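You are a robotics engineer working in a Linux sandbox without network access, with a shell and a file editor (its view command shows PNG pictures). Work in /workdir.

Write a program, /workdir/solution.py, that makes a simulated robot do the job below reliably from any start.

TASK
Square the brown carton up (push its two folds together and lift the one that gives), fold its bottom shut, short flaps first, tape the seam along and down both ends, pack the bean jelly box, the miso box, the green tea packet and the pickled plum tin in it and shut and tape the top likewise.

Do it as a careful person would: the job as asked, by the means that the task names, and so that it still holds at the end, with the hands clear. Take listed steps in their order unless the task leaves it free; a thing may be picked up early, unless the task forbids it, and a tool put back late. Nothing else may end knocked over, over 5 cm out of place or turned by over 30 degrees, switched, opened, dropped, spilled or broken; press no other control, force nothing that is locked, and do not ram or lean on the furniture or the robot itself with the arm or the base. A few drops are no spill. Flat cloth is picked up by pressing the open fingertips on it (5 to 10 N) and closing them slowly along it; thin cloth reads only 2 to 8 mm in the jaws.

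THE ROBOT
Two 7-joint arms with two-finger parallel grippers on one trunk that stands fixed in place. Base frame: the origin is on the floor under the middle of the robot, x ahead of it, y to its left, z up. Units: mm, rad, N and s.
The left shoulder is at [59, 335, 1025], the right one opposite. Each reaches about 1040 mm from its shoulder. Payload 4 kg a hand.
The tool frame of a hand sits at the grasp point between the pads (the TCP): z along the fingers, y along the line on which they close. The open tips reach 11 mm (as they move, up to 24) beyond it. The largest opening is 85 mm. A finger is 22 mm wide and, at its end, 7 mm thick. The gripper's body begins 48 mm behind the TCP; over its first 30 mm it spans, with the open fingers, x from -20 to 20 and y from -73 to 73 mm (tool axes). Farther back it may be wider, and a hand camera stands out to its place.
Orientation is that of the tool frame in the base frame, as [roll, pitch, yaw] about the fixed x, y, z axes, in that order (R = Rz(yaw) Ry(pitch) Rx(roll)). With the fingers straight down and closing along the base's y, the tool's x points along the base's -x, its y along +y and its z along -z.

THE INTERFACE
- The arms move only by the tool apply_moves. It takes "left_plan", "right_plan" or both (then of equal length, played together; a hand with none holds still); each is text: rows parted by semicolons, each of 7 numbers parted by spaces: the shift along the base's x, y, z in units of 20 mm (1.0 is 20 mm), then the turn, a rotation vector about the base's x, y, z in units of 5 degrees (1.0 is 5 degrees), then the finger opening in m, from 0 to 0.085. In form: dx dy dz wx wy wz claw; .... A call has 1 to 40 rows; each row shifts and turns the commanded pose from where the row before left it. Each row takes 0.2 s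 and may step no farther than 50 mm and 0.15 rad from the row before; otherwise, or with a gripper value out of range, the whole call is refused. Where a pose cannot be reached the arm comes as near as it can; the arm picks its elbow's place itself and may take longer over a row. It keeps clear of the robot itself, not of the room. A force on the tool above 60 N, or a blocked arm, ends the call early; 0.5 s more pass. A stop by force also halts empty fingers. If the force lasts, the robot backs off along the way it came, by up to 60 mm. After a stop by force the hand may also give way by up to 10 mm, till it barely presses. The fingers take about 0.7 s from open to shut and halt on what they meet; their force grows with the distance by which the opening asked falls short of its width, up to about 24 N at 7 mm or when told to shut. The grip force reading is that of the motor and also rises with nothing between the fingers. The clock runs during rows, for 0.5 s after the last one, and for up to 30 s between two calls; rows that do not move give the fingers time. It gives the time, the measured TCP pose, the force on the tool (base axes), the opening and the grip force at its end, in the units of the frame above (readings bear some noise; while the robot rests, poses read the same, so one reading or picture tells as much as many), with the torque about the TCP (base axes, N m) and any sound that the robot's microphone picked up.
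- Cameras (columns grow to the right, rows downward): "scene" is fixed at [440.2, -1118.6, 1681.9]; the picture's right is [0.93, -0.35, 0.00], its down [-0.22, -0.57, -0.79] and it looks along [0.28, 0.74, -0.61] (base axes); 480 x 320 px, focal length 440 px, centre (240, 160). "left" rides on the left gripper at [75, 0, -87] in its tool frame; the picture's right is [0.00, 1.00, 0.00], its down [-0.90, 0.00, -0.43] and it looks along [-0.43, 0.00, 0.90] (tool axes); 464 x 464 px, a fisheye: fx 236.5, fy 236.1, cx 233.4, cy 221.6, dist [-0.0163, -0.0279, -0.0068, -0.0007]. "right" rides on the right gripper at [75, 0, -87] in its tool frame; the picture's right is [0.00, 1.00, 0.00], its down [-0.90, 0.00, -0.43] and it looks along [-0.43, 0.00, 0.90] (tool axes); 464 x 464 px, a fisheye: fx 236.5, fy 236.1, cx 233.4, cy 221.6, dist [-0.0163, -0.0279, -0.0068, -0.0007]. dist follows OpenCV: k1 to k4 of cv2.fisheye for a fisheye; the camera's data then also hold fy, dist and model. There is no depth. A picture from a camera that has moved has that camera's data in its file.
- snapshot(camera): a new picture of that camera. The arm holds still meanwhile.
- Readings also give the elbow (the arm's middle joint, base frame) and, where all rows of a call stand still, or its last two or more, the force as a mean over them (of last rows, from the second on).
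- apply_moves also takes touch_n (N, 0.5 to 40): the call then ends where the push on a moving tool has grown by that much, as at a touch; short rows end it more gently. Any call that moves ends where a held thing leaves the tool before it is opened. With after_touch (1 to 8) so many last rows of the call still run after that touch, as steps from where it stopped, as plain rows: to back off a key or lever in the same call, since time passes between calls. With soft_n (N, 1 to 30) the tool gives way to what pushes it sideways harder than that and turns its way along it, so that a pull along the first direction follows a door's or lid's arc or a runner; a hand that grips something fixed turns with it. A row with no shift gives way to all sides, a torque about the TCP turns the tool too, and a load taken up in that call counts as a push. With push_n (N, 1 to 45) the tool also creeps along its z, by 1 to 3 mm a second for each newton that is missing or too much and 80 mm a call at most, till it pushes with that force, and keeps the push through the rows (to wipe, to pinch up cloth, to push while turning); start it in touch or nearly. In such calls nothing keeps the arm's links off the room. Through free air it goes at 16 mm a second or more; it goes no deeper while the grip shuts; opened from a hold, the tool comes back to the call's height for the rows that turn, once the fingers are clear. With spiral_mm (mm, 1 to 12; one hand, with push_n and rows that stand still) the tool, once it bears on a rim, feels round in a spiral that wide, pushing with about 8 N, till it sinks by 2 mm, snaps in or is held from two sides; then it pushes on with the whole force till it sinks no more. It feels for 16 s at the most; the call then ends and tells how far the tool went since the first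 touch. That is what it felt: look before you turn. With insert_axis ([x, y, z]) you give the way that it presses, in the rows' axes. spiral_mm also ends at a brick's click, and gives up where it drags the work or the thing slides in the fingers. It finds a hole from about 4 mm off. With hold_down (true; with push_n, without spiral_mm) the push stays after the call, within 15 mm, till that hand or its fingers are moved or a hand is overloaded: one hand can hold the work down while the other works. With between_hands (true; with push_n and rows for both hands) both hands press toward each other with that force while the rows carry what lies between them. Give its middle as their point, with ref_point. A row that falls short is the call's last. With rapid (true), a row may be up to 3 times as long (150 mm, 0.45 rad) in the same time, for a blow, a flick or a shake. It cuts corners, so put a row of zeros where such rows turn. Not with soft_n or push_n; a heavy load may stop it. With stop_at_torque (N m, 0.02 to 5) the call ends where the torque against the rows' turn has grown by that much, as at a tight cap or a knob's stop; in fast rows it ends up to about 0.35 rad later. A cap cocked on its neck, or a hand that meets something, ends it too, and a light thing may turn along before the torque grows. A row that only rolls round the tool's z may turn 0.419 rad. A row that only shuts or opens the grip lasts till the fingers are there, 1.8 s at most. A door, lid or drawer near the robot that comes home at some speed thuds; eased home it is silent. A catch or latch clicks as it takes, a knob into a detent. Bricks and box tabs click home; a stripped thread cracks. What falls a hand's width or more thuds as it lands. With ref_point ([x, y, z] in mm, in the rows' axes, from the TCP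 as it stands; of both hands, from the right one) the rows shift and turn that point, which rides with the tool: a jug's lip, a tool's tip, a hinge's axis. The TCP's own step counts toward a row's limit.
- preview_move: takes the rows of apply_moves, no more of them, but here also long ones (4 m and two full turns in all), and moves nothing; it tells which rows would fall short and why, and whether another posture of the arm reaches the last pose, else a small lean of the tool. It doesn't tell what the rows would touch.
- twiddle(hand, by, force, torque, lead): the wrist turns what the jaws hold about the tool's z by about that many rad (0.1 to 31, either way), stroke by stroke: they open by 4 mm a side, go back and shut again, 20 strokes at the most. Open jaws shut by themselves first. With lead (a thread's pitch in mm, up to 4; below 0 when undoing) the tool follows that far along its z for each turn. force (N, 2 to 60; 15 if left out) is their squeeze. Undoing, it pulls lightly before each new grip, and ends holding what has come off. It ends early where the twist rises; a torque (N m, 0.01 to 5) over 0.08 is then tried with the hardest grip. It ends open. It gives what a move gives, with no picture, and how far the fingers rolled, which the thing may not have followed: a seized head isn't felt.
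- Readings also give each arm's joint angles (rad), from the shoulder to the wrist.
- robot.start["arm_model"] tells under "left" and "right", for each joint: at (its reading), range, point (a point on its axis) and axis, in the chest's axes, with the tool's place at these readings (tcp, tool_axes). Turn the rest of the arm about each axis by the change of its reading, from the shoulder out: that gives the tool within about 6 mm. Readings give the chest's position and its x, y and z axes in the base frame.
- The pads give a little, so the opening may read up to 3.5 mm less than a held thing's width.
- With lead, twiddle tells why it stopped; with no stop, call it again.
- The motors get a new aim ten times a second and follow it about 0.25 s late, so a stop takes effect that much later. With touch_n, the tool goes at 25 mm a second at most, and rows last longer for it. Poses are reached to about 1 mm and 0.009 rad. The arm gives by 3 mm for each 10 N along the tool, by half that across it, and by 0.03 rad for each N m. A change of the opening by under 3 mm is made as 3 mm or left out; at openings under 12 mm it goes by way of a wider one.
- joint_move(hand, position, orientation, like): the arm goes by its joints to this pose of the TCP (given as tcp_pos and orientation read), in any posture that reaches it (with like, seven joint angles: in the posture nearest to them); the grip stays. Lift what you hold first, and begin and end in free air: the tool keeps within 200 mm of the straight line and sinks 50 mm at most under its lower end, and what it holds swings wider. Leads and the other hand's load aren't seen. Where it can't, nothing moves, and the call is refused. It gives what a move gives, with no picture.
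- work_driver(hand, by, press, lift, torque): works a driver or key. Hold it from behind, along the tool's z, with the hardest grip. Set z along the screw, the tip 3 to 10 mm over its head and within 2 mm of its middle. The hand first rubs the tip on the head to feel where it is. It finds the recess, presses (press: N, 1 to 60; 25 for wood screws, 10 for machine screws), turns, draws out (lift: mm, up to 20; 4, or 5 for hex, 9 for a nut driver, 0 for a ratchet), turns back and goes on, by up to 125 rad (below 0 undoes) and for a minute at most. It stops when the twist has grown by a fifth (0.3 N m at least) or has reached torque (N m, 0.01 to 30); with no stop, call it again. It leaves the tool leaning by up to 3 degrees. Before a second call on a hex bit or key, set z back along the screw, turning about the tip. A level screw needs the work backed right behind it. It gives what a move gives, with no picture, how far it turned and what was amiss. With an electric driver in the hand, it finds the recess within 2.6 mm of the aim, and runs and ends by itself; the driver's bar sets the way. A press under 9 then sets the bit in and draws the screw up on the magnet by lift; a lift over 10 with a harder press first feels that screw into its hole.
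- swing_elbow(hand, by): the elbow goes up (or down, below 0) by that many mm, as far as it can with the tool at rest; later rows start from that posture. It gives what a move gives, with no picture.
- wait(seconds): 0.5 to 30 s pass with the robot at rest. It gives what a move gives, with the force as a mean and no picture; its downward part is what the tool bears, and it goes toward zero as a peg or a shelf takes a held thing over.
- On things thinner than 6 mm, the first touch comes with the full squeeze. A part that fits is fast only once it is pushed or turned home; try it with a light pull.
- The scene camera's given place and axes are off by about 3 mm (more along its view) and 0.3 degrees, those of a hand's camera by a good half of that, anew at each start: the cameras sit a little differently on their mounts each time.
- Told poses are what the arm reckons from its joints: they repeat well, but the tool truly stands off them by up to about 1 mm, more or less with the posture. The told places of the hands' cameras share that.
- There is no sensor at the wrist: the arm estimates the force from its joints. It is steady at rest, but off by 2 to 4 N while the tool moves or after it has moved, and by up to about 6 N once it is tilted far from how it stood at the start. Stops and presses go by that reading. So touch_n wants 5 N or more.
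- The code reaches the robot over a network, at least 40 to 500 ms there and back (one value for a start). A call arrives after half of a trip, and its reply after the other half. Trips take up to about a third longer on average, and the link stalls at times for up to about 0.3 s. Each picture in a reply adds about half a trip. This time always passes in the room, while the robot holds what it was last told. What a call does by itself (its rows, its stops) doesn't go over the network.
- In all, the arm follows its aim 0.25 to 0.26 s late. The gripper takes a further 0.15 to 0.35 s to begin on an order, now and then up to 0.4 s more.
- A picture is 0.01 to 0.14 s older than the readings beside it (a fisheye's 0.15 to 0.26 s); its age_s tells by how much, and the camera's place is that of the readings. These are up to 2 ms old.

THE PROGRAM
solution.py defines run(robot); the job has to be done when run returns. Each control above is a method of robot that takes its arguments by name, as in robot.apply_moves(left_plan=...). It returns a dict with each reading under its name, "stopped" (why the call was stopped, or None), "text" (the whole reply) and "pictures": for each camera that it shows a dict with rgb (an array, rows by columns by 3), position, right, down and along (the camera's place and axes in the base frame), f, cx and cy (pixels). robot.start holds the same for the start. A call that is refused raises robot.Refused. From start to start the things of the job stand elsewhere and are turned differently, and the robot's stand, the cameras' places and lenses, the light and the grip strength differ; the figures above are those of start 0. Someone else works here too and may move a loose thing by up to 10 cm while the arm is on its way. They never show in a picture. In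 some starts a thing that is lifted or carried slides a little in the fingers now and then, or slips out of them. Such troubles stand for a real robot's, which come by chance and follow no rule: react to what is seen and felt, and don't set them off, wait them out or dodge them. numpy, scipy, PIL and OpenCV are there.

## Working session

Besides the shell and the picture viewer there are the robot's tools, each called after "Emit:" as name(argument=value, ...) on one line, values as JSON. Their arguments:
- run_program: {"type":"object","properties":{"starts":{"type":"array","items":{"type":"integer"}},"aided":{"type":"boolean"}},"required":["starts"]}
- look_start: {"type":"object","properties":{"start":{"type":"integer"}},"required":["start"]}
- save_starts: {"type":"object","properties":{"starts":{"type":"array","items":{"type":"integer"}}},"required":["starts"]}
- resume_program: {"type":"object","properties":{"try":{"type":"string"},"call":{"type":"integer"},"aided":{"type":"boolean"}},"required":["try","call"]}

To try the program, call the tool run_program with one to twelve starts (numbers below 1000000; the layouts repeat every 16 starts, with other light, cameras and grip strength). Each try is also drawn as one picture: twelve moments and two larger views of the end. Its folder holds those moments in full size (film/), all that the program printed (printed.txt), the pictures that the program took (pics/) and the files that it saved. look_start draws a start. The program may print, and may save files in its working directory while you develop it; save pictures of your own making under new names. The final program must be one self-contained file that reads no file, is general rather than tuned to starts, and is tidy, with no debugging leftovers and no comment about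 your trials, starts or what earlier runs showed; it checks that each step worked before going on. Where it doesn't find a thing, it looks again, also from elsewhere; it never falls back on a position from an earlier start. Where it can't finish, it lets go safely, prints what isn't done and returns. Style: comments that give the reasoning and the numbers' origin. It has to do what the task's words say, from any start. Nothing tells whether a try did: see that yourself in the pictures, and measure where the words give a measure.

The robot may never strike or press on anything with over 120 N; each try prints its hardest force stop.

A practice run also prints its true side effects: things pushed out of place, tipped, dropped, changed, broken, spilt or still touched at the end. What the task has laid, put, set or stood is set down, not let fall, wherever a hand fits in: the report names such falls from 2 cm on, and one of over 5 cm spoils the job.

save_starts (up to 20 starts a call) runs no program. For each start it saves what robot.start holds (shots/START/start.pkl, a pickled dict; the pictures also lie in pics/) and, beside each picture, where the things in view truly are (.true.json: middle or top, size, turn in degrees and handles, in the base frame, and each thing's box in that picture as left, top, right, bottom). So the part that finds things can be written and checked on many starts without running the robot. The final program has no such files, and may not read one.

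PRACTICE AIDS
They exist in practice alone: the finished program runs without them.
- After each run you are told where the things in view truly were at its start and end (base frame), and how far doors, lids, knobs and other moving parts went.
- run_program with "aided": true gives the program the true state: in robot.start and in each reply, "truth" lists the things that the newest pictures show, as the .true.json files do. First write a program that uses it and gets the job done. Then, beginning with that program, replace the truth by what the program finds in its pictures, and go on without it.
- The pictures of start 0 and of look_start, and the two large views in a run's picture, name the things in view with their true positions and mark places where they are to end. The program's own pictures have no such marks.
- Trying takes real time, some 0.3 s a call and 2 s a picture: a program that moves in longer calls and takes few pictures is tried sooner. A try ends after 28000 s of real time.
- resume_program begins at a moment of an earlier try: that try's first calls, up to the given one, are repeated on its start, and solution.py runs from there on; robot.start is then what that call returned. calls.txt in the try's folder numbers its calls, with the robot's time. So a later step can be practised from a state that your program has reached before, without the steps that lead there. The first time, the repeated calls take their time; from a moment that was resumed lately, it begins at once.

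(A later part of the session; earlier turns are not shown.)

```bash
cd /workdir && cat src/80_job.py
```

```text
# ---------------------------------------------------------------------------------------
# Knowing where things are
# ---------------------------------------------------------------------------------------

class Scene:
    """Where everything is thought to be, and the looking that keeps that true."""

    def __init__(self, robot):
        self.bot = Bot(robot)
        self.greys = dict.fromkeys(HANDS, GREY)
        self.room = self.carton = None
        self.things = {}    # by name, what lies about
        self.packed = {}    # by name, what is in the carton, in the carton's own frame
        self.grip = None    # while the right hand has the gun: the tool's place and axes in the gun's frame
        self.busy = set()   # the hands that hold flaps down
        self.taken = None   # the name of what has been picked up and not yet put down, and the hand

    def contents(self, carton=None):
        carton = carton or self.carton
        return [thing.turned(carton.axes, carton.centre + carton.axes @ thing.centre) for thing in self.packed.values()]

    def around(self, carton=None, without=()):
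        """Everything that can be bumped into. Things that are to stay untouched count larger, by what they may be off."""
        carton = carton or self.carton
        unexplored = self.room.table + np.r_[70 * Z, np.zeros(12)]
        return np.vstack([self.room.table, self.room.rest, carton.solids() if carton else unexplored]
                         + [thing.solids() for thing in self.contents(carton)]
                         + [thing.solids(9 if name == TRAY else 4) for name, thing in self.things.items() if name not in without])

    def nearest(self, point):
        """The hands, the one with the shorter way to a point first."""
        return sorted(HANDS, key=lambda h: norm(self.bot.arms[h].shoulder - point))

    def view(self, hand):
        self.bot.call("snapshot", camera=hand)
        return View(self.bot.last["pictures"][hand], np.vstack([self.bot.balls(h, False) for h in HANDS]), self.greys[hand])

    def look_at(self, hand, target, turned=0):
        """Takes a hand to where it sees a point from as high above as it can."""
        bot, solids = self.bot, self.around()
        home = bearing(bot.arms[hand].shoulder - target) + turned
        looks = ((plan_look, bot, hand, target, solids, bot.told[hand].gap, (300, 420), (home - 50, home + 50), (0, lean)) for lean in (20, 45, 65))
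        bot.begin(best_plan(bot, "look", looks), solids)

    def stand_back(self, hand):
        """Takes a hand out of the other one's way, to where it sees the carton."""
        solids = self.around()
        look = (plan_look, self.bot, hand, self.carton.centre, solids, self.bot.told[hand].gap)
        self.bot.begin(best_plan(self.bot, "stand back", [look]), solids)

    def hiding(self, name):
        """The blocks that may hide a thing."""
        others = [self.carton, *self.contents(), *self.things.values()]
        return np.vstack([NOTHING] + [thing.solids() for thing in others if thing and thing.name not in (name, TRAY)])

    def search(self, guesses, views, reach=120, swing=30):
        """Finds a thing near one of some guesses; where these views don't show it, free hands look again from elsewhere.

        Gives the thing, and whether the hands could stay where they were.
        """
        name, centre = guesses[0].name, guesses[0].centre
        hands = [h for h in self.nearest(centre) if h not in self.busy | self.bot.carrying]
        for again, turned in enumerate((0, 60, -60, 0, 120, None)):
            thing, fit = find(views, guesses, self.hiding(name), reach + 40 * again, min(swing + 30 * again, 180), self.bot.random)
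            # It takes less to show that a thing is where it was.
            if fit.convincing(0.33 if near(thing, guesses[0]) else 0.44 - 0.015 * again):
                return thing, not again
            if turned is None or not hands:
                raise Trouble("I could not find the " + name)
            hand = hands[again // 3 % len(hands)]
            with contextlib.suppress(NoWay):
                self.look_at(hand, centre, turned)
            views = [self.view(hand)]

    def review(self, views, but):
        """Looks at whatever else lies near the hands. Tells whether all of it is still where it was."""
        still = True
        for name, thing in self.things.items():
            if name not in (but, *(self.taken or ())) and min(distance(self.bot.place(h), thing.solids()) for h in HANDS) < 170:
                seen, fit = find(views, [thing], self.hiding(name), 110, 30, self.bot.random)
                if fit.convincing(0.55):
                    self.things[name], still = seen, still and near(seen, thing, 8, 180 if name == TIN else 6)
        return still

    def survey(self):
        """The tray is looked for on the table's left third, the carton on its middle and the gun on its right."""
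        room = self.room = find_room([View(picture) for picture in self.bot.robot.start["pictures"].values()])
        at = lambda left, depth=180: room.corner + room.deep * col(depth) + room.leftward * col(left)
        for hand, left in zip(HANDS, (-330, -950)):
            self.look_at(hand, at(left))
        views, random = [], self.bot.random
        for hand in HANDS:
            view = self.view(hand)
            self.greys[hand] = view.grey(at(random.uniform(-1350, -20, 3000), random.uniform(30, 400, 3000)))
            views.append(view.against(self.greys[hand]))
        # Flat cartons lie with their bottom flaps toward the packer.
        flat = Carton(at(-650), np.column_stack([room.leftward, Z, room.deep]), 2).resting()
        carton = self.search([flat], views, 250, 50)[0]
        for name, left, swing in ((GUN, -950, 90), (TRAY, -330, 90)):
            self.things[name] = self.search([Thing(name, at(left), turn(Z, room.yaw)).resting()], views, 250, swing)[0]
        for name in GOODS:
            guess = Thing(name, self.things[TRAY].centre, self.things[TRAY].axes).resting(TABLE + TRAY_FLOOR)
            self.things[name] = self.search([guess], views, 120, 90)[0]
        self.carton = carton

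    def see_carton(self, *rivals):
        """Looks where the carton is, or whether one of these rival states is nearer the truth.

        Tells whether the hands, and the things beside them, have stayed where they were.
        """
        views = [self.view(h) for h in HANDS]
        if not self.busy:
            self.carton, stayed = self.search([self.carton, *rivals], views)
            return stayed and self.review(views, "carton")
        # Held down, it can't have gone far; and the hands that hold it may see next to nothing of it.
        carton, fit = find(views, [self.carton], NOTHING, 10, 4, self.bot.random)
        if fit.convincing() and near(carton, self.carton, 40, 15):
            self.carton = carton
        return True

    def see_flaps(self, walls):
        """Measures how far some upper flaps are folded, and gives the least of their angles."""
        views = [self.view(h) for h in HANDS]
        for wall in walls:
            state = lambda n: self.carton.folded(wall, n[3]).moved(n * (1, 1, 1, 0))
            fits = [Fit(views, lambda n: state(n).looks(), Carton.colours, (0, 0, 0, angle), (5, 5, 3, 7), NOTHING, self.bot.random)
                    for angle in range(0, 91, 10)]
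            # Without clear evidence to the contrary, the flap is where it should be.
            best = max(fits, key=lambda f: f.worth - min(abs(f.numbers[3] - self.carton.flaps[1, wall]) / 4, 5))
            if best.convincing():
                self.carton = state(best.numbers)
        return self.carton.flaps[1, walls].min()

    def see_thing(self, name, hand):
        """The same for any other thing."""
        views = [self.view(hand)]
        self.things[name], stayed = self.search([self.things[name]], views, swing=45)
        return stayed and self.review(views, name)

    def note_packed(self, thing):
        axes = self.carton.axes
        self.packed[thing.name], self.taken = thing.turned(axes.T, (thing.centre - self.carton.centre) @ axes), None
        del self.things[thing.name]

    def find_fallen(self, name, hand):
        """What has slipped out of a hand may lie on any side: on the table, on the tray, or in the carton."""
        carton, below = self.carton, self.bot.place(hand)
        sides = [np.eye(3), turn(X, 90), turn(X, -90) if name == GUN else turn(Y, 90), turn(X, 180)][:3 + (name in (GUN, TIN))]
        self.things.pop(name, None)
        if name != GUN and (np.abs((below - carton.centre) @ carton.axes)[:2] < (LONG / 2, WIDE / 2)).all():
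            guesses = [Thing(name, below, side).resting(carton.centre[2] - HIGH / 2 + SUNK) for side in sides]
            self.things[name], fit = find([self.view(h) for h in HANDS], guesses, self.hiding(name), 80, 180, self.bot.random)
            return self.note_packed(self.things[name])
        with contextlib.suppress(NoWay):
            self.look_at(hand, level(below, TABLE))
        guesses = [Thing(name, below, side).resting(TABLE + TRAY_FLOOR / 2 * (name != GUN)) for side in sides]
        self.things[name] = self.search(guesses, [self.view(hand)], 200, 180)[0]

    def hold_gun(self, grip):
        """Notes how the right hand holds the gun, or (None) that it doesn't."""
        self.grip = grip
        self.bot.arms["right"].load = (np.zeros((0, 5)) if grip is None
                                       else np.hstack([(GUN_BALLS[:, :3] - grip[0]) @ grip[1], GUN_BALLS[:, 3:]]))

    def see_grip(self):
        """Between the pads the gun can slide two ways and pivot. Tells whether its roller is still where it was."""
        place, tool, grip, view = self.bot.place("right"), self.bot.tool("right"), self.grip, self.view("right")
        slid = lambda n: (grip[0] + vec(n[0], 0, n[1]), turn(Y, n[2]) @ grip[1])

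        def gun(held):
            return Thing(GUN, place - tool @ held[1].T @ held[0], tool @ held[1].T)

        fits = [Fit([view], lambda n: gun(slid(n)).looks(), gun(grip).colours, (along, 0, pivot), (5, 5, 4), NOTHING, self.bot.random)
                for pivot in range(-32, 33, 8) for along in (-20, 0, 20)]
        best = max(fits, key=lambda f: f.worth - norm(f.numbers) / 4)
        if best.support < 0.45:
            raise Trouble("the tape gun is not in the hand as it should be")
        self.hold_gun(slid(best.numbers))
        roller = [held.centre + held.axes @ ROLLER for held in (gun(grip), gun(self.grip))]
        return norm(roller[1] - roller[0]) < 5


# ---------------------------------------------------------------------------------------
# The job
# ---------------------------------------------------------------------------------------

class Job(Scene):
    def __init__(self, robot):
        super().__init__(robot)
        self.spot = self.seam = None        # where the carton is worked on, and its seam's bearing
        self.folds, self.holding = {}, None     # each hand's plan for its long flap; the left hand's pose on both
        self.gun_home = self.gun_taken = None   # where the gun belongs, if it was slid nearer, and where it was picked up

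    def prepare(self, what, plans, name="carton", hand=None):
        """Plans a step and goes to its start. There, and again just above a thing, it looks whether that has been moved."""
        def unmoved():
            stayed = self.see_thing(name, hand) if hand else self.see_carton()
            return stayed and plan.follow(planned, self.things.get(name, self.carton))

        for _ in range(5):
            planned, plan = self.things.get(name, self.carton), best_plan(self.bot, what, plans())
            self.bot.begin(plan, self.around())
            if unmoved():
                if "hover" not in plan.stages:
                    return plan
                self.bot.play(plan, "hover")
                if unmoved():
                    return plan
        raise Trouble("the %s kept moving" % name)

    def check_squeeze(self, leftward, least):
        """Whether something between the hands holds them apart, by least mm more than they were told."""
        bot = self.bot
        return sum(SIDE[h] * (bot.place(h) - bot.told[h].place) @ leftward for h in HANDS) > least

    def check_there(self, hand, slack):
        """Whether nothing keeps a hand more than slack mm from where it was told to be."""
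        return norm(self.bot.place(hand) - self.bot.told[hand].place) < slack

    def check_heard(self, sound, since):
        """Whether the tape has made more than so many sounds, and this one last."""
        return self.bot.heard[since:][-1:] == [sound]

    def check_gap(self, hand, width):
        return -4.5 < self.bot.gap(hand) - width < 3

    def take(self, plan, stage, name, hand, width):
        """Goes down round a thing, feeling for anything in the way, and grips it."""
        bot = self.bot
        if not bot.play(plan, stage, step=8, touch_n=9):
            bot.grip(**{hand: 0})
            self.taken = name, hand
            if self.check_gap(hand, width):
                return
        raise Trouble("the fingers did not get hold of the " + name)

    def choose_spot(self):
        """Where the standing carton is worked on, and which way its seam runs.

        It has to stand on the table, clear of tray and gun, within both arms' reach; and the right
        wrist's straight way of 510 mm while taping has to stay in the ring that the wrist can reach.
        """
        room, arms = self.room, self.bot.arms
        depth, left, seam = (a.ravel() for a in np.meshgrid(np.arange(100, 260, 10), np.arange(-1300, -200, 10), np.arange(-60, 21, 3)))
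        centre = room.corner + room.deep * col(depth) + room.leftward * col(left)
        far, across = heading(seam), heading(seam + 90)
        outline = centre[:, None] + np.stack([far * a * LONG / 2 + across * b * WIDE / 2
                                              for a in (-1, 0, 1) for b in (-1, 0, 1)], 1)
        wrist = [centre + far * a - across * 268 + Z * z - arms["right"].shoulder
                 for a, z in ((170, 480), (-200, 480), (-390, 290))]
        handle = centre[:, None] - far[:, None] * col([280, 330, 380]) + Z * 250
        span = {h: norm(level(centre - arms[h].shoulder)) for h in HANDS}
        scores = np.array([(room.depth(outline).min(1) + 35) / 20, (distance(outline, self.things[TRAY].solids()).min(1) - 15) / 35,
                           (distance(outline + Z * 30, self.things[GUN].solids()).min(1) - 30) / 50, (distance(handle, room.rest).min(1) - 20) / 30,
                           (REACH[1] - norm(wrist[0])) / 40, (np.minimum(norm(wrist[1]), norm(wrist[2])) - REACH[0]) / 42])
        merit = np.minimum(scores.min(0), 1) - np.maximum(span["left"], span["right"] - 80) / 300 - np.abs(seam + 30) / 300
        self.spot, self.seam = centre[merit.argmax()], float(seam[merit.argmax()])

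    def handier(self):
        """Where a push on its far edge can take the flat carton so that its folds are nearer to the arms and have room."""
< truncated lines 263-397 >
...      bot.play(plan, "leave")
            self.carton = plan.outcome()
            self.see_carton()
        raise Trouble("the carton would not go to its place")

    def deepest(self, wall):
        """How far a short flap can be folded in before its tip meets what is packed."""
        inward = self.carton.axes[:, 0] * (2 - wall)
        tops = [corners(thing.solids())[..., 2].max() for thing in self.contents() if (thing.centre - self.carton.centre) @ inward > 0]
        room = self.carton.flap(wall)[0][2] - max(tops, default=0) - 3
        return 90 + np.degrees(np.arcsin(min(room / FLAP, 0.45)))

    def crease(self):
        """Folds each short flap in, so that it stays more than half shut."""
        bot = self.bot
        for _ in range(5):
            self.put_in_place()
            wall = min((1, 3), key=lambda i: (self.carton.flaps[1, i] > 45, self.deepest(i)))
            if self.carton.flaps[1, wall] > 45:
                return
            hand = self.nearest(self.carton.centre)[0]
            if self.carton.flaps[1].max() < 10:
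                self.stand_back(OTHER[hand])
            plan = self.prepare("fold a short flap", lambda: [(plan_crease, hand, self.carton, wall, self.deepest(wall) - less, self.around)
                                                             for less in (0, 8)])
            bot.play(plan, "near")
            bot.play(plan, "fold", step=6, angle=0.06)
            if self.check_there(hand, 9):
                bot.call("wait", seconds=8)     # for the crease to take its set
            bot.play(plan, "leave", step=12)
            self.carton = plan.outcome()
            self.see_flaps([wall])
        raise Trouble("a short flap would not fold")

    def fold_long(self, plan, hand):
        """Folding a long flap takes up to 15 N; far more means that it has met a short flap's edge."""
        bot, self.folds[hand] = self.bot, plan
        bot.play(plan, "near", only=hand, step=10)
        if bot.play(plan, "fold", only=hand, step=6, angle=0.06, touch_n=32):
            raise Trouble("a long flap jammed")
        bot.play(plan, "press", only=hand, step=6)

    def fold_three(self):
        """Folds the short flaps, and one hand holds them down till the other one has folded a long flap onto them."""
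        if self.busy:       # it has been tried before, and the flaps have sprung back since
            self.busy, self.carton = set(), self.carton.folded([1, 3], 0.6 * SPANNED)
            self.see_flaps([0, 1, 2, 3])
        self.crease()
        bot, (holder, helper) = self.bot, self.nearest(self.carton.centre)
        plan = self.prepare("fold a long flap", lambda: [(plan_long_flap, helper, self.carton, self.around, wall)
                                                         for wall in sorted((1, 3), key=self.deepest)])
        bot.play(plan, "over", only=holder)
        bot.play(plan, "catch", "span", only=holder, step=5, angle=0.05)
        self.carton, self.busy = self.carton.folded([1, 3], SPANNED), {holder}
        self.see_carton()
        plan.follow(plan.result, self.carton)
        self.fold_long(plan, helper)
        bot.play(plan, "withdraw", only=holder)
        bot.play(plan, "turn", only=helper, step=6)
        self.carton, self.busy = plan.outcome(), {helper}

    def fold_last(self):
        """Folds the other long flap, and leaves the left hand holding them all."""
        bot, hand = self.bot, next(h for h in HANDS if h not in self.busy)
        later = bot.arms["left"].balls(self.folds["left"].joints["left"][-1], 62) if hand == "right" else bot.balls("right")
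        plan = self.prepare("fold a long flap", lambda: [(plan_long_flap, hand, self.carton, self.around, None, later)])
        self.fold_long(plan, hand)
        bot.play(plan, "turn", step=6, angle=0.06)
        bot.play(self.folds["left"], "spread", "hold", only="left", step=5)
        bot.play(self.folds["right"], "leave", only="right")
        self.holding, self.busy = self.folds["left"].poses("spread")["left"][-1], {"left"}
        self.carton = self.carton.folded([0, 1, 2, 3], 90)
        self.see_carton()

    def slide_gun(self, goal):
        """goal() gives where the gun is to lie."""
        bot = self.bot
        plan = self.prepare("slide the tape gun", lambda: [(plan_gun_slide, self.things[GUN], goal(), self.around(without=[GUN]))], GUN, "right")
        self.take(plan, "on", GUN, "right", 22)
        bot.play(plan, "slide", gap=0, step=8, angle=0.04)
        bot.grip(right=50)
        bot.play(plan, "leave")
        self.things[GUN], self.taken = plan.outcome(), None

    def take_gun(self):
        """The gun is carried by a steep grip; where the arm doesn't reach that, it first slides the gun nearer."""
        def excess():
            way = bot.arms["right"].shoulder - at_gun(self.things[GUN], grip, 0).back(WRIST).place
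            return unit(level(way)), norm(way) - REACH[1] + 20

        def nearer():
            home.append(self.things[GUN])
            return home[-1].turned(np.eye(3), home[-1].centre + excess()[0] * (excess()[1] + 15))

        bot, grip, home = self.bot, gun_grip(), []
        if excess()[1] > 0:
            self.slide_gun(nearer)
            if not self.gun_taken:      # else it has only fallen there
                self.gun_home = self.gun_home or home[-1]
        plan = self.prepare("take the tape gun", lambda: [(plan_gun, self.things[GUN], grip, self.around())], GUN, "right")
        self.take(plan, "on", GUN, "right", 22)
        lying = self.things.pop(GUN)
        self.gun_taken = self.gun_taken or lying
        self.hold_gun(grip)
        bot.carrying.add("right")
        bot.play(plan, "up", gap=0, step=10)
        self.see_grip()

    def roll(self, plan, stage, into):
        """Rolls tape onto an end of the carton, and gives the shift into it that this took.

        The tape sticks only under a steady push. So the roller goes a little at a time, and its aim is
        corrected till the arm gives by 5 mm (6 N). Tape that sticks is heard coming off the roll.
        """
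        bot, since, extra = self.bot, len(self.bot.heard), 0
        for give in (5, 8):
            for pose in plan.poses(stage)["right"]:
                bot.go({"right": [pose + into * extra]}, step=6)
                extra = np.clip(extra + give - (bot.told["right"].place - bot.place("right")) @ into, 0, give + 2)
            if self.check_heard("rip", since):
                return {"right": into * extra}
        raise Trouble("the tape did not stick to the carton's end")

    def tape(self):
        if not self.grip:
            self.take_gun()
        bot, solids, far = self.bot, self.around(), self.carton.axes[:, 0]
        for _ in range(4):
            plan = best_plan(bot, "tape the seam", [(plan_tape, self.carton, self.grip, self.holding, solids)])
            bot.begin(plan, solids)
            if self.see_grip():
                break
        self.roll(plan, "up", -far)
        since = len(bot.heard)
        bot.play(plan, "on", step=6, angle=0.05)
        if not self.check_heard("rip", since):
            raise Trouble("the tape did not stick to the flaps")
        bot.play(plan, "make way", step=12)
        bot.play(plan, "brace", step=6)
        bot.play(plan, "along", step=7, angle=0.05)
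        shift, since = self.roll(plan, "down", far), len(bot.heard)
        for stage in ("cut", "cut again", None):
            if self.check_heard("snap", since):
                break
            if not stage:
                raise Trouble("the blade did not cut the tape")
            bot.play(plan, stage, shift=shift, step=4, angle=0.03)
        bot.play(plan, "leave", step=10)
        bot.play(plan, "let go")
        self.busy, bot.trail = set(), []

    def put_gun_back(self):
        if not self.grip:
            self.take_gun()
        bot, solids = self.bot, self.around()
        self.see_grip()
        self.stand_back("left")
        for _ in range(4):
            grip = self.grip
            self.hold_gun(None)     # the plan is to bring the gun to the table, not to keep it clear of it
            try:
                plan = best_plan(bot, "put the tape gun back", [(plan_gun, self.gun_taken, grip, solids, 0)])
            finally:
                self.hold_gun(grip)
            bot.begin(plan, solids)
            if self.see_grip():
                break
        lying = plan.poses("on")["right"][0]
        bot.go({"right": [lying + Z * 15]})
        bot.go({"right": [lying + Z * -2]}, step=3)
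        bot.carrying.clear()
        self.hold_gun(None)
        self.things[GUN], self.gun_taken, self.taken = self.gun_taken, None, None
        bot.grip(right=50)
        bot.go({"right": [p.opened(50) for p in plan.poses("start", "hover")["right"][::-1]]})
        bot.trail = []
        self.see_thing(GUN, "right")

    def finish_seam(self):
        """Puts the gun back and looks whether the tape holds; without it the flaps would stand at 55 degrees."""
        if self.gun_taken:
            self.put_gun_back()
        self.carton = self.carton.folded([0, 2], 90)
        self.see_carton()
        if self.see_flaps([0, 2]) < 70:
            raise Trouble("the tape does not hold the flaps")
        self.carton = self.carton.folded([0, 2], 90)

    def slide_gun_home(self):
        if self.gun_home:
            self.slide_gun(lambda: self.gun_home)

    def foot(self, name):
        """Where a thing is to stand. The hand fits in only on the carton's middle line, so there is a stack toward each end.

        They are kept as low as can be, for the short flaps must dip in to take a crease. With 12 mm
        left to the end walls, the longest things stand 16 mm apart.
        """
        def stacked(ends):
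            """With the rest put toward these ends: how high it all gets, and where this thing stands."""
            spans = [(*np.sort(c[:, 0])[[0, -1]], c[:, 2].max()) for t in self.packed.values() for c in [np.vstack(corners(t.solids()))]]
            for (length, _, height), end in zip(sizes, ends):
                along, floor = end * min(LONG / 2 - 12 - length / 2, 62), SUNK - HIGH / 2
                under = [span for span in spans if span[0] - 4 < along + length / 2 and along - length / 2 < span[1] + 4]
                if under:
                    low, high, floor = max(under, key=lambda span: span[2])
                    along = np.clip((low + high) / 2, -abs(along), abs(along))
                spans.append((along - length / 2, along + length / 2, floor + height))
            low, high, top = spans[-len(sizes)]
            return round(max(span[2] for span in spans)), vec((low + high) / 2, 0, top - sizes[0][2])

        rest = [name] + [other for other in GOODS if other in self.things and other != name]
        sizes = [self.things[other].outline()[0] for other in rest]
        return self.carton.centre + self.carton.axes @ min(map(stacked, itertools.product((1, -1), repeat=len(rest))), key=lambda s: s[0])[1]

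    def pack(self, name):
        if name in self.packed:
            return
        bot, (hand, other) = self.bot, self.nearest(self.things[name].centre)
        self.stand_back(other)
        self.see_carton()
        self.put_in_place()
        carton = self.carton
        plan = self.prepare("pack the " + name, lambda: [(plan_pack, hand, self.things[name], carton, self.foot(name),
                                                          self.around(without=[TRAY]), self.around(without=[name]))], name, hand)
        width = self.things[name].outline()[0][1]
        self.take(plan, "near", name, hand, width)
        bot.carrying.add(hand)
        bot.play(plan, "lift", gap=0, step=12)
        plan.follow(carton, carton)
        bot.play(plan, "carry", gap=0, step=18)
        self.see_carton()
        if not plan.follow(carton, self.carton) or bot.play(plan, "in", gap=0, step=10, touch_n=12):
            raise Trouble("the way into the carton was not free")
        # A touch that comes much too early is the other stack's edge: then the thing goes down nearer to its end wall.
        foot = (plan.outcome().centre - self.carton.centre) @ self.carton.axes
        shift, down = {hand: 0 * Z}, plan.poses("down")[hand][0]
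        bot.go({hand: [down.opened(0) - 3 * Z]}, step=4, touch_n=7)
        if (bot.place(hand) - down.place)[2] > 15:
            shift[hand] = self.carton.axes[:, 0] * np.sign(foot[0]) * 8
            bot.go({hand: [bot.told[hand] + 8 * Z, bot.told[hand] + 8 * Z + shift[hand]]}, step=4)
            bot.go({hand: [down.opened(0) - 3 * Z + shift[hand]]}, step=4, touch_n=7)
        bot.carrying.clear()
        self.note_packed(plan.outcome().moved(np.append(shift[hand][:2], 0)))
        bot.grip(**{hand: width + 9})
        bot.trail = []
        bot.play(plan, "leave", shift=shift, step=15)

    def recover(self):
        """After trouble the hands go back, and what they had picked up and no longer hold is looked for."""
        self.bot.retreat()
        if self.taken and not self.bot.carrying:
            self.hold_gun(None)
            self.find_fallen(*self.taken)

    def manage(self, name, step):
        """Tells whether a step got done. After trouble it is begun anew, from how things then stand."""
        for attempt in range(4):
            try:
                if attempt:
                    self.recover()
                step()
                self.bot.trail = []
                return True
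            except (Trouble, self.bot.robot.Refused) as trouble:
                print("As I went to %s: %s." % (name, trouble))
        return False

    def give_up(self):
        """Puts down what is held and takes the hands off the carton."""
        def let_go(hand):
            self.bot.go({hand: [self.bot.told[hand].back(60) + Z * 60]}, touch_n=25)

        steps = [self.bot.retreat] + [lambda hand=hand: let_go(hand) for hand in self.busy]
        for step in steps + [lambda: self.grip and self.put_gun_back(), self.slide_gun_home]:
            with contextlib.suppress(Trouble, self.bot.robot.Refused):
                step()

    def steps(self):
        def seal(end):
            return [("fold the %s's short flaps and a long one" % end, self.fold_three), ("fold its last flap", self.fold_last),
                    ("tape the " + end, self.tape), ("put the tape gun back and check the seam", self.finish_seam)]

        return ([("find the things", self.survey), ("choose where to work", self.choose_spot), ("square the carton", self.square),
                 ("stand the carton bottom up", lambda: self.stand(-1)), ("put it in place", self.put_in_place)]
                + seal("bottom")
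                + [("turn the carton over", lambda: self.stand(-1)), ("put it in place", self.put_in_place)]
                + [("pack the " + name, lambda name=name: self.pack(name)) for name in GOODS]
                + seal("top") + [("slide the tape gun home", self.slide_gun_home)])
```

```bash
cd /workdir && sed -n 260,400p src/80_job.py
```

```text
    def handier(self):
        """Where a push on its far edge can take the flat carton so that its folds are nearer to the arms and have room."""
        carton, room = self.carton, self.room
        length, yaw, slip = (a.ravel() for a in np.meshgrid(np.arange(40, 170, 10), np.arange(-36, 37, 3), np.arange(-15, 16, 5)))
        start = bearing(carton.axes[:, 2])
        way = -heading(start + yaw / 2 + slip) * col(length)

        def at(t, along, far):
            return carton.centre + way * t + heading(start + yaw * t + 90) * along + heading(start + yaw * t) * far

        half = (LONG + WIDE) / 2
        sides = lambda t: np.stack([at(t, a, f) for a in (-half, half) for f in np.linspace(-1, 1, 9) * (HIGH / 2 + FLAP)], 1)
        gaps = [distance(sides(t), np.vstack([self.things[TRAY].solids(), self.things[GUN].solids()])).min(1) for t in (0.3, 0.6, 1)]
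        folds = {h: at(1, half * SIDE[h], 0) for h in HANDS}
        # An arm that leans by 30 degrees reaches 860 mm over the table; a turn takes 3 mm of way for each degree.
        scores = ([(930 - norm(level(folds[h] - self.bot.arms[h].shoulder))) / 70 for h in HANDS]
                  + [(room.depth(folds[h]) - 45) / 20 for h in HANDS]
                  + [gaps[0] / 10, gaps[1] / 15, gaps[2] / 50, np.where(3 * np.abs(yaw) > length, -9, 9)])
        best = (np.minimum(1, np.min(scores, 0)) - length / 800 - np.abs(yaw) / 300 - np.abs(slip) / 150).argmax()
        return carton.turned(turn(Z, yaw[best]), carton.centre + way[best])

    def squarings(self):
        # Leaning over at 135 degrees, the left wall must pass above the tray and what is on it.
        carton = self.carton
        fold = carton.wall(0)[0] + carton.axes[:, 0] * LONG / 2
        free = distance(fold + carton.axes[:, 2] * col(np.linspace(-127, 127, 9)), self.things[TRAY].solids()).min()
        return ((plan_squaring, carton, slide, self.around) for slide in np.clip(np.array([75, 120, 45]) - free, 0, 110))

    def slide_carton(self):
        bot, hand = self.bot, self.nearest(self.carton.centre)[0]
        self.stand_back(OTHER[hand])
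        plan = self.prepare("slide the carton", lambda: [(plan_slide, hand, self.carton, self.handier(), self.around)])
        bot.play(plan, "down")
        bot.play(plan, "push", step=6, angle=0.03)
        bot.play(plan, "leave")
        self.carton = plan.outcome()
        self.see_carton()

    def lift_fold(self, higher):
        """Pushes the flat carton's folds together and lifts the one that gives, with the right tips so many mm higher than usual."""
        bot = self.bot
        plan, leftward = self.prepare("square the carton", self.squarings), self.carton.axes[:, 0]
        bot.play(plan, "down")
        bot.play(plan, "low", step=4)
        if not all(self.check_there(h, 4) for h in HANDS):
            bot.retreat()
            raise NoWay("something lies beside the carton's folds")
        # Heights count to a millimetre here, so the arms' own small misses are made up for.
        shift = {h: Z * (bot.told[h].place[2] - bot.place(h)[2] + higher * (h == "right")) for h in HANDS}
        for stage, least in (("squeeze", 8), ("crack", 6)):
            bot.play(plan, stage, shift=shift, step=3)
            if not self.check_squeeze(leftward, least):
                bot.retreat()
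                return
        bot.play(plan, "raise", step=7, angle=0.06)
        bot.play(plan, "let go", step=25)
        bot.play(plan, "beyond", step=8)
        bot.call("wait", seconds=15)    # card creeps: the creases take their set only after some seconds
        bot.play(plan, "back", step=8)
        bot.play(plan, "leave")
        flat, self.carton = self.carton, plan.outcome().but(skew=88).resting()
        self.see_carton(flat)

    def square(self):
        """A tip that is too high passes over the fold, one that is too low gives it no lever: so other heights are tried.

        Where the hands can't get at both folds, the carton is first slid toward the table's edge.
        """
        heights = [0, -1.3, 1.3, -2.6, 0]
        for _ in range(8):
            if self.carton.skew > 70 or not heights:
                break
            try:
                self.lift_fold(heights[0])
                del heights[0]
            except NoWay:
                self.slide_carton()
        if self.carton.skew < 70:
            raise Trouble("the carton's fold did not give")

    def quarter_turn(self, index, end):
        """Turns the carton about one of its axes (by index) toward having its end (+1 or -1) up."""
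        def plans():
            carton = self.carton
            axis = carton.axes[:, index] * np.sign(carton.axes[:, index] @ heading(self.room.yaw / 2 + 90))
            senses = [s for s in (1, -1) if (turn(axis, 90 * s) @ carton.axes[:, 2])[2] * end > -0.5]
            wanted = wrap(self.seam + 90 * index - bearing(axis), 180)
            for yaw, spot in ((np.clip(wanted, -25, 25), self.spot), (0, carton.centre)):
                for driver, sense in itertools.product(self.nearest(carton.centre), senses):
                    yield (plan_quarter_turn, carton, axis, sense, driver, yaw, spot, self.around)

        plan = self.prepare("turn the carton", plans)
        self.bot.play(plan, "near")
        self.bot.play(plan, "take", step=5)
        self.bot.play(plan, "turn", step=12, angle=0.07)
        self.bot.play(plan, "set", step=5)
        self.bot.play(plan, "leave")
        unturned, self.carton = self.carton, plan.outcome()
        self.see_carton(unturned.but(centre=level(self.carton.centre, unturned.centre[2])))

    def stand(self, end):
        """Turns the carton till its end (+1 or -1, in its present frame) is up."""
        for _ in range(5):
            upright = self.carton.axes[2]
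            if upright[2] * end > 0.7:
                return
            self.quarter_turn(0 if abs(upright[1]) > 0.7 else 1, end)
        raise Trouble("the carton would not turn")

    def put_in_place(self):
        """Draws the standing carton to the spot, its seam the right way; and sets it square, unless tape does that."""
        def plans():
            carton = self.carton
            upright = [i for i in range(4) if carton.flaps[1, i] < 15]
            for yaw in sorted((self.seam, self.seam + 180), key=lambda a: abs(wrap(a - bearing(carton.axes[:, 0])))):
                goal = carton.turned(turn(Z, yaw - bearing(carton.axes[:, 0])), level(self.spot, carton.centre[2]))
                for wall in sorted(upright, key=lambda i: norm(carton.wall(i)[0] - bot.arms[hand].shoulder) + 100 * (i % 2)):
                    walls = {hand: wall, OTHER[hand]: (wall + 2) % 4} if both else {hand: wall}
                    yield plan_drag, walls, carton, goal.but(skew=90) if both else goal, self.around

        bot = self.bot
        for attempt in range(5):
            self.carton = self.carton.facing(self.seam)
            off, turned = norm(level(self.carton.centre - self.spot)), abs(bearing(self.carton.axes[:, 0]) - self.seam)
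            askew = self.carton.flaps[0].min() < 45 and abs(self.carton.skew - 90) > 2.2 + attempt / 4
            if off < 14 and turned < 4 and not askew:
                return
            both = askew and off < 40 and turned < 12
            hand = self.nearest(self.spot)[1 if both else 0]
            if not both:
                self.stand_back(OTHER[hand])
            plan = self.prepare("move the carton", plans)
            bot.play(plan, "near", step=12)
            bot.grip(**dict.fromkeys(plan.ways, 0))
            bot.play(plan, "drag", "set", gap=0, step=12, angle=0.07)
            bot.grip(**dict.fromkeys(plan.ways, 26))
            bot.play(plan, "leave")
            self.carton = plan.outcome()
            self.see_carton()
        raise Trouble("the carton would not go to its place")
```

```bash
cd /workdir && cat src/70_plans.py | sed -n 1,240p
```

```text
# ---------------------------------------------------------------------------------------
# The ways of doing each step. around(carton) gives all the blocks with the carton like that.
# ---------------------------------------------------------------------------------------

CAMERA, SIGHT = np.array([75.0, 0.0, -87.0]), vec(-sind(10), 0, cosd(10))    # in the tool frame


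def plan_look(plan, bot, hand, target, solids, gap, away=(380, 480), azimuth=None, lean=(20, 55)):
    """A pose from which the hand's camera sees a point, by default from the hand's own side.

    The fingers hide the picture's lower part, so the target is put 15 degrees above its middle.
    """
    if azimuth is None:
        home = bearing(bot.arms[hand].shoulder - target)
        azimuth = sorted((home, home - SIDE[hand] * 70))
    tool, away = aim(plan.some(*azimuth), plan.some(*lean), plan.some(-180, 180)), plan.some(*away)
    plan.add("look", solids, **{hand: Pose(target - tool @ SIGHT * col(away) - tool @ CAMERA, tool, gap)})


def plan_slide(plan, hand, carton, goal, around):
    """Two open tips push the flat carton's far edge till it lies at goal.

    They straddle the line on which the table's friction acts. That passes the carton's middle
    by the square of its mean radius (120 mm), times the turn (in rad) for each mm of the way.
    """
    gap = 80
    along, _, far = carton.axes.T
    way, yaw = goal.centre - carton.centre, wrap(bearing(goal.axes[:, 2]) - bearing(far))
    mean = turn(Z, yaw / 2) @ carton.axes
    aside = 120 ** 2 * np.radians(yaw) / norm(way) + (HIGH / 2 + FLAP) * (way @ mean[:, 0]) / (way @ mean[:, 2])
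    tool = turn(along, plan.some(-30, 30)) @ frame(-Z, along * col(plan.any(-1, 1)))
    pose = touch(level(carton.centre + far * (HIGH / 2 + FLAP) + along * np.clip(aside, -125, 125)), tool, gap, -far)
    pose = pose + Z * col(TABLE + 1.5 + touch(0 * Z, tool, gap, -Z).place[:, 2] - pose.place[:, 2])
    pose = pose + far * col(np.maximum(0, 9 * dot(tool[..., 2], far)))      # leaning over it, they meet its upper layer first
    plan.cost = {hand: np.abs(dot(tool[..., 2], far)) / 3}
    plan.add("start", around(carton), **{hand: pose + far * 15 + Z * 110})
    plan.add("hover", around(carton), **{hand: pose + far * 15 + Z * 30})
    plan.add("down", around(carton), **{hand: pose + far * 15})
    for t in np.linspace(0, 1, 5):
        state = carton.turned(turn(Z, yaw * t), carton.centre + way * t)
        end = pose.carried(turn(Z, yaw * t), carton.centre, state.centre)
        plan.add("push", around(state), **{hand: end})
    plan.result = goal
    plan.add("leave", around(goal), **{hand: end + goal.axes[:, 2] * 12})
    plan.add("leave", around(goal), **{hand: end + goal.axes[:, 2] * 12 + Z * 130})


def plan_squaring(plan, carton, slide, around):
    """The left hand backs the left fold, the right hand pushes the right fold and lifts it.

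    Flat, the right fold's hinge lies 5.4 mm above the left one's, and this is the push's only
    lever: so the left tips bear as low as they can, and a right tip's edge just above that hinge.
    The creases spring back by 49 degrees, so the carton is taken past square to its limit of 135.
    Meanwhile it slides to the right by slide mm, as it then leans out over the left fold.
    """
    gap = 36
    along, _, far = carton.axes.T
    rising = lambda skew: Z * sind(skew) - along * cosd(skew)
    floor = lambda skew: carton.wall(0)[0] - along * np.interp(skew, (25, 75), (0, slide))

    def state(skew):
        return carton.but(skew=skew, centre=floor(skew) + rising(skew) * WIDE / 2)

    tilt = {h: plan.some(-58, 58) for h in HANDS}
    spot = {h: far * col(plan.some(-32, 32)) for h in HANDS}
    left = turn(along, tilt["left"]) @ frame(-Z, along) @ turn(Z, plan.any(0, 90, 180, 270))
    finger, later = plan.any(-1, 1), plan.some(20, 45)
    right = turn(along, tilt["right"]) @ frame(-Z, -along * col(finger))
    plan.cost = {h: np.abs(tilt[h]) / 250 + norm(spot[h]) / 300 for h in HANDS}

    def stop(skew, press=0):
        tool = turn(far, -(7 + (later - 7) * np.interp(skew, (40, 60), (0, 1)))) @ left
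        pose = touch(floor(skew) + along * LONG / 2 + spot["left"], tool, 0, -along)
        rise = TABLE + (0.3 if skew < 30 else 2) + touch(0 * Z, tool, 0, -Z).place[:, 2] - pose.place[:, 2]
        face = (CARD - rise * cosd(skew)) / sind(skew) if skew > 50 else 0
        return (pose + Z * col(rise) + along * col(face)).pressing(-along * press)

    def lift(skew, press=0):
        # From 45 degrees on, the outer finger slips down the wall till the inner one bears on the top.
        tool = turn(far, np.interp(skew, (40, 45, 90, 135), (15, 45, 45, 22.5))) @ right
        point = floor(skew) - along * LONG / 2 + spot["right"]
        if skew <= 40:
            point, into = point + rising(skew) * WIDE + Z * 1.2, along
        else:
            into = along * sind(skew) + Z * cosd(skew)
            point = point + rising(skew) * (WIDE - np.interp(skew, (45, 90, 135), (10, 22.3, 18.2))) - into * CARD
        way = along if skew < 80 else -rising(skew)
        return touch(point, tool, gap, into, finger).pressing(way * press)

    flat = around(carton)
    plan.add("start", flat, left=stop(2) + along * 10 + Z * 110, right=lift(2) - along * 10 + Z * 110)
    plan.add("hover", flat, left=stop(2) + along * 10 + Z * 30, right=lift(2) - along * 10 + Z * 30)
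    plan.add("down", flat, left=stop(2) + along * 10 + Z * 8, right=lift(2) - along * 10 + Z * 8)
    plan.add("low", flat, left=stop(2) + along * 10, right=lift(2) - along * 10)
    plan.add("squeeze", flat, left=stop(2, 14), right=lift(2, 14))
    for stage, steps in (("crack", ((4, 14), (6, 14), (9, 14), (12, 14), (16, 13), (20, 12), (25, 10))),
                         ("raise", ((32, 8), (40, 6), (45, 3), (52, 2), (60, 2), (68, 2), (76, 2)))):
        for skew, press in steps:
            plan.add(stage, around(state(skew)), left=stop(skew, press), right=lift(skew, press))
    for skew, press in ((84, 3), (91, 9), (97, 15)):
        plan.add("raise", around(state(skew)), left=stop(skew), right=lift(skew, press))
    # Pressed down by its corner, the carton stays put without the left hand.
    away = stop(97).back(60) + along * 25 + Z * 30
    plan.add("let go", around(state(97)), left=away)
    plan.add("let go", around(state(97)), left=away + Z * 130)
    for skew, press in ((105, 12), (115, 8), (125, 6), (135, 6)):
        plan.add("beyond", around(state(skew)), right=lift(skew, press))
    plan.add("beyond", around(state(135)), right=lift(135).pressing(-rising(135) * 6 + rising(225) * 8))
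    for skew in (135, 125, 115, 105, 95, 88):
        plan.add("back", around(state(skew)), right=lift(skew, 4))
    plan.result = state(90)
    plan.add("leave", around(plan.result), right=lift(88).back(45))
    plan.add("leave", around(plan.result), right=lift(88).back(90) + Z * 50)


def plan_quarter_turn(plan, carton, axis, sense, driver, yaw, spot, around):
    """Both hands take the carton by two opposite walls and turn it by 90 degrees about axis.

    axis points to the left hand's wall. The driver's two open tips turn the carton; the other
    hand is just a pivot with one corner of its shut tips, so it may come from wherever it can.
    The carton is also turned about the upright by yaw, and set down at spot.
    """
    gap = 60
    half = (LONG if abs(axis @ carton.axes[:, 0]) > 0.7 else WIDE) / 2 + CARD
    spin = lambda t: turn(Z, yaw * t) @ turn(axis, 90 * sense * t)
    plan.result = carton.turned(spin(1), spot).resting()
    states = [carton.turned(spin(t), carton.centre + (plan.result.centre - carton.centre) * t).resting()
              for t in np.linspace(0, 1, 10)]
    states = [state.but(centre=state.centre + Z * 28) for state in states]

    out, slant, begin = axis * SIDE[driver], plan.some(30, 62), plan.some(-85, -5)
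    radial = apply(turn(axis, sense * begin), Z)
    tool = frame(-out * col(cosd(slant)) - radial * col(sind(slant)), np.cross(out, radial) * col(plan.any(-1, 1)))
    drive = touch(carton.centre + out * half, tool, gap, -out)
    off, follow = plan.some(-65, 65), plan.some(0, 1)
    pivot_tool = aim(bearing(-out) + off + yaw * (1 - follow) / 2, plan.some(30, 80), plan.some(-180, 180))
    plan.cost = {driver: np.abs(slant - 45) / 200, OTHER[driver]: np.abs(off) / 400}

    def hands(state, t, press=0, clear=0, lift=0):
        now = turn(Z, yaw * t) @ out
        pivot = touch(state.centre - now * half, turn(Z, yaw * t * follow) @ pivot_tool, 0, now)
        return {driver: (drive.carried(spin(t), carton.centre, state.centre) + now * clear + Z * lift).pressing(-now * press),
                OTHER[driver]: (pivot - now * clear + Z * lift).pressing(now * press)}

    plan.add("start", around(carton), **hands(carton, 0, clear=70, lift=70))
    plan.add("near", around(carton), **hands(carton, 0, clear=22))
    plan.add("take", around(carton), **hands(carton, 0, press=7))
    for state, t in zip(states, np.linspace(0, 1, 10)):
        plan.add("turn", around(state), **hands(state, t, press=7))
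    plan.add("set", around(plan.result), **{h: p.pressing(p.press - Z * 3) for h, p in hands(plan.result, 1, 7).items()})
    plan.add("set", around(plan.result), **hands(plan.result, 1, clear=12))
    plan.add("leave", around(plan.result), **hands(plan.result, 1, clear=70, lift=90))


def over_edge(out, tilt, lean, roll):
    """Tool axes that tilt outward over a flap and lean along it; at whole quarters of roll, an edge of the tips lies across its edge."""
    return turn(np.cross(Z, out), tilt) @ turn(out, lean) @ frame(-Z, out) @ turn(Z, roll)


def plan_drag(plan, walls, carton, goal, around):
    """A hand pinches the upright flap of its wall and draws the standing carton to goal.

    Open at both ends, the carton settles some degrees askew and would wedge the short flaps. Two
    hands on opposite flaps set it square on the way, as the table's friction will then keep it.
    """
    yaw = wrap(bearing(goal.axes[:, 0]) - bearing(carton.axes[:, 0]))
    choices = {h: (plan.some(-55, 55), plan.some(-0.6, 0.6) * carton.wall(i)[2], plan.any(0, 180)) for h, i in walls.items()}
    plan.cost = {h: np.abs(lean) / 250 + np.abs(shift) / 400 for h, (lean, shift, _) in choices.items()}

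    def add(stage, t, back=0, rise=0, press=0):
        state = carton.turned(turn(Z, yaw * t), carton.centre + (goal.centre - carton.centre) * t)
        state, poses = state.but(skew=carton.skew + (goal.skew - carton.skew) * t), {}
        for hand, (lean, shift, roll) in choices.items():
            out = state.wall(walls[hand])[1]
            # The pads' middle is 4 mm below the flap's edge.
            tool, point = over_edge(out, 0, lean, roll), state.on_flap(walls[hand], FLAP - 4, np.cross(Z, out) * col(shift))[0]
            poses[hand] = Pose(point - out * CARD / 2 + Z * rise, tool, 26, Z * press).back(6 + back)
        plan.add(stage, around(state), **poses)

    add("start", 0, 30, 40)
    add("near", 0)
    for t in np.linspace(0, 1, 7):
        add("drag", t, press=3)
    add("set", 1)
    add("leave", 1, 30, 50)
    plan.result = goal


def on_edge(carton, wall, angle, shift, tilt, tool):
    """The end of shut fingers, which tilt outward, leads an upper flap over by its edge.

    A fresh crease (0.27 N m short, 0.62 N m long) is far stiffer than the carton (1 N) is heavy,
    so a push on the flap's face would shove the carton away. Bearing down on the edge keeps
    the force steep enough for the table's friction (0.45) to hold.
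    """
    carton = carton.folded(wall, angle)
    out, tip = carton.wall(wall)[1], carton.flap(wall)[1]
    point, into = carton.on_flap(wall, FLAP - 1, shift)
    pose = touch(point, tool, 0, -Z * col(cosd(tilt)) - out * col(sind(tilt)))
    # Once the flap lies flatter than the fingers' end, their outer corner bears on its face.
    sunk = dot(pose.place - touch(point, tool, 0, into).place, into) * (angle + tilt > 90)
    return (pose - into * col(sunk)).pressing(into * min(angle / 6, 2) - tip * np.interp(angle, (25, 50, 76), (9, 4, 0)))


def plan_crease(plan, hand, carton, wall, deepest, around):
    """A hand folds a short flap into the carton and lets it go; it springs back to 0.58 of that angle.

    The fingers never leave their place on the edge: sliding, they would drag the carton along.
    """
    out, begin = carton.wall(wall)[1], max(carton.flaps[1, wall] - 4, 0)
    tilt, lean, roll = plan.some(-2, 28), plan.some(-50, 50), plan.any(0, 90, 180, 270)
    shift, later = plan.some(-45, 45), (plan.some(-30, 20), plan.some(-30, 30))
    plan.cost = {hand: np.abs(tilt - 12) / 200 + np.abs(lean) / 400 + np.abs(shift) / 300 + (roll % 180 == 0) / 10 + norm(vec(*later)) / 300}

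    def push(angle):
        late = np.interp(angle, (50, 95), (0, 1))
        tool = over_edge(out, tilt + later[0] * late, lean + later[1] * late, roll)
        return on_edge(carton, wall, angle, np.cross(Z, out) * col(shift), tilt + later[0] * late, tool)

    plan.add("start", around(carton), **{hand: push(begin).pressing(0 * Z).back(15) + Z * 18})
    plan.add("near", around(carton), **{hand: push(begin).pressing(0 * Z) + Z * 10})
    for angle in (*np.arange(begin, deepest - 3, 12.5), deepest):
        plan.add("fold", around(carton.folded(wall, angle)), **{hand: push(angle)})
    plan.result = carton.folded(wall, 0.58 * deepest)
    free = push(80).pressing(0 * Z)
    for pose in (push(min(deepest, 98)).pressing(0 * Z), free, free + Z * 45):
        plan.add("leave", around(carton.folded(wall, deepest)), **{hand: pose})
    plan.add("leave", around(plan.result), **{hand: free.back(20) + Z * 70})


def plan_span(plan, hand, carton, wall, around, waiting):
    """Open fingers press both short flaps down, beside the seam; left half open, these would jam the long flaps.

    The fingers span 100 mm, the flaps' tips as they stand nearly as much. So the tilted hand first
    takes the wall's flap down to 80 degrees, where its tip is nearest to the other's, and then catches that.
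    The other hand is in the pose waiting meanwhile.
    """
    other, out, own = (wall + 2) % 4, carton.wall(wall)[1], carton.axes[:, 1] * SIDE[hand]
```

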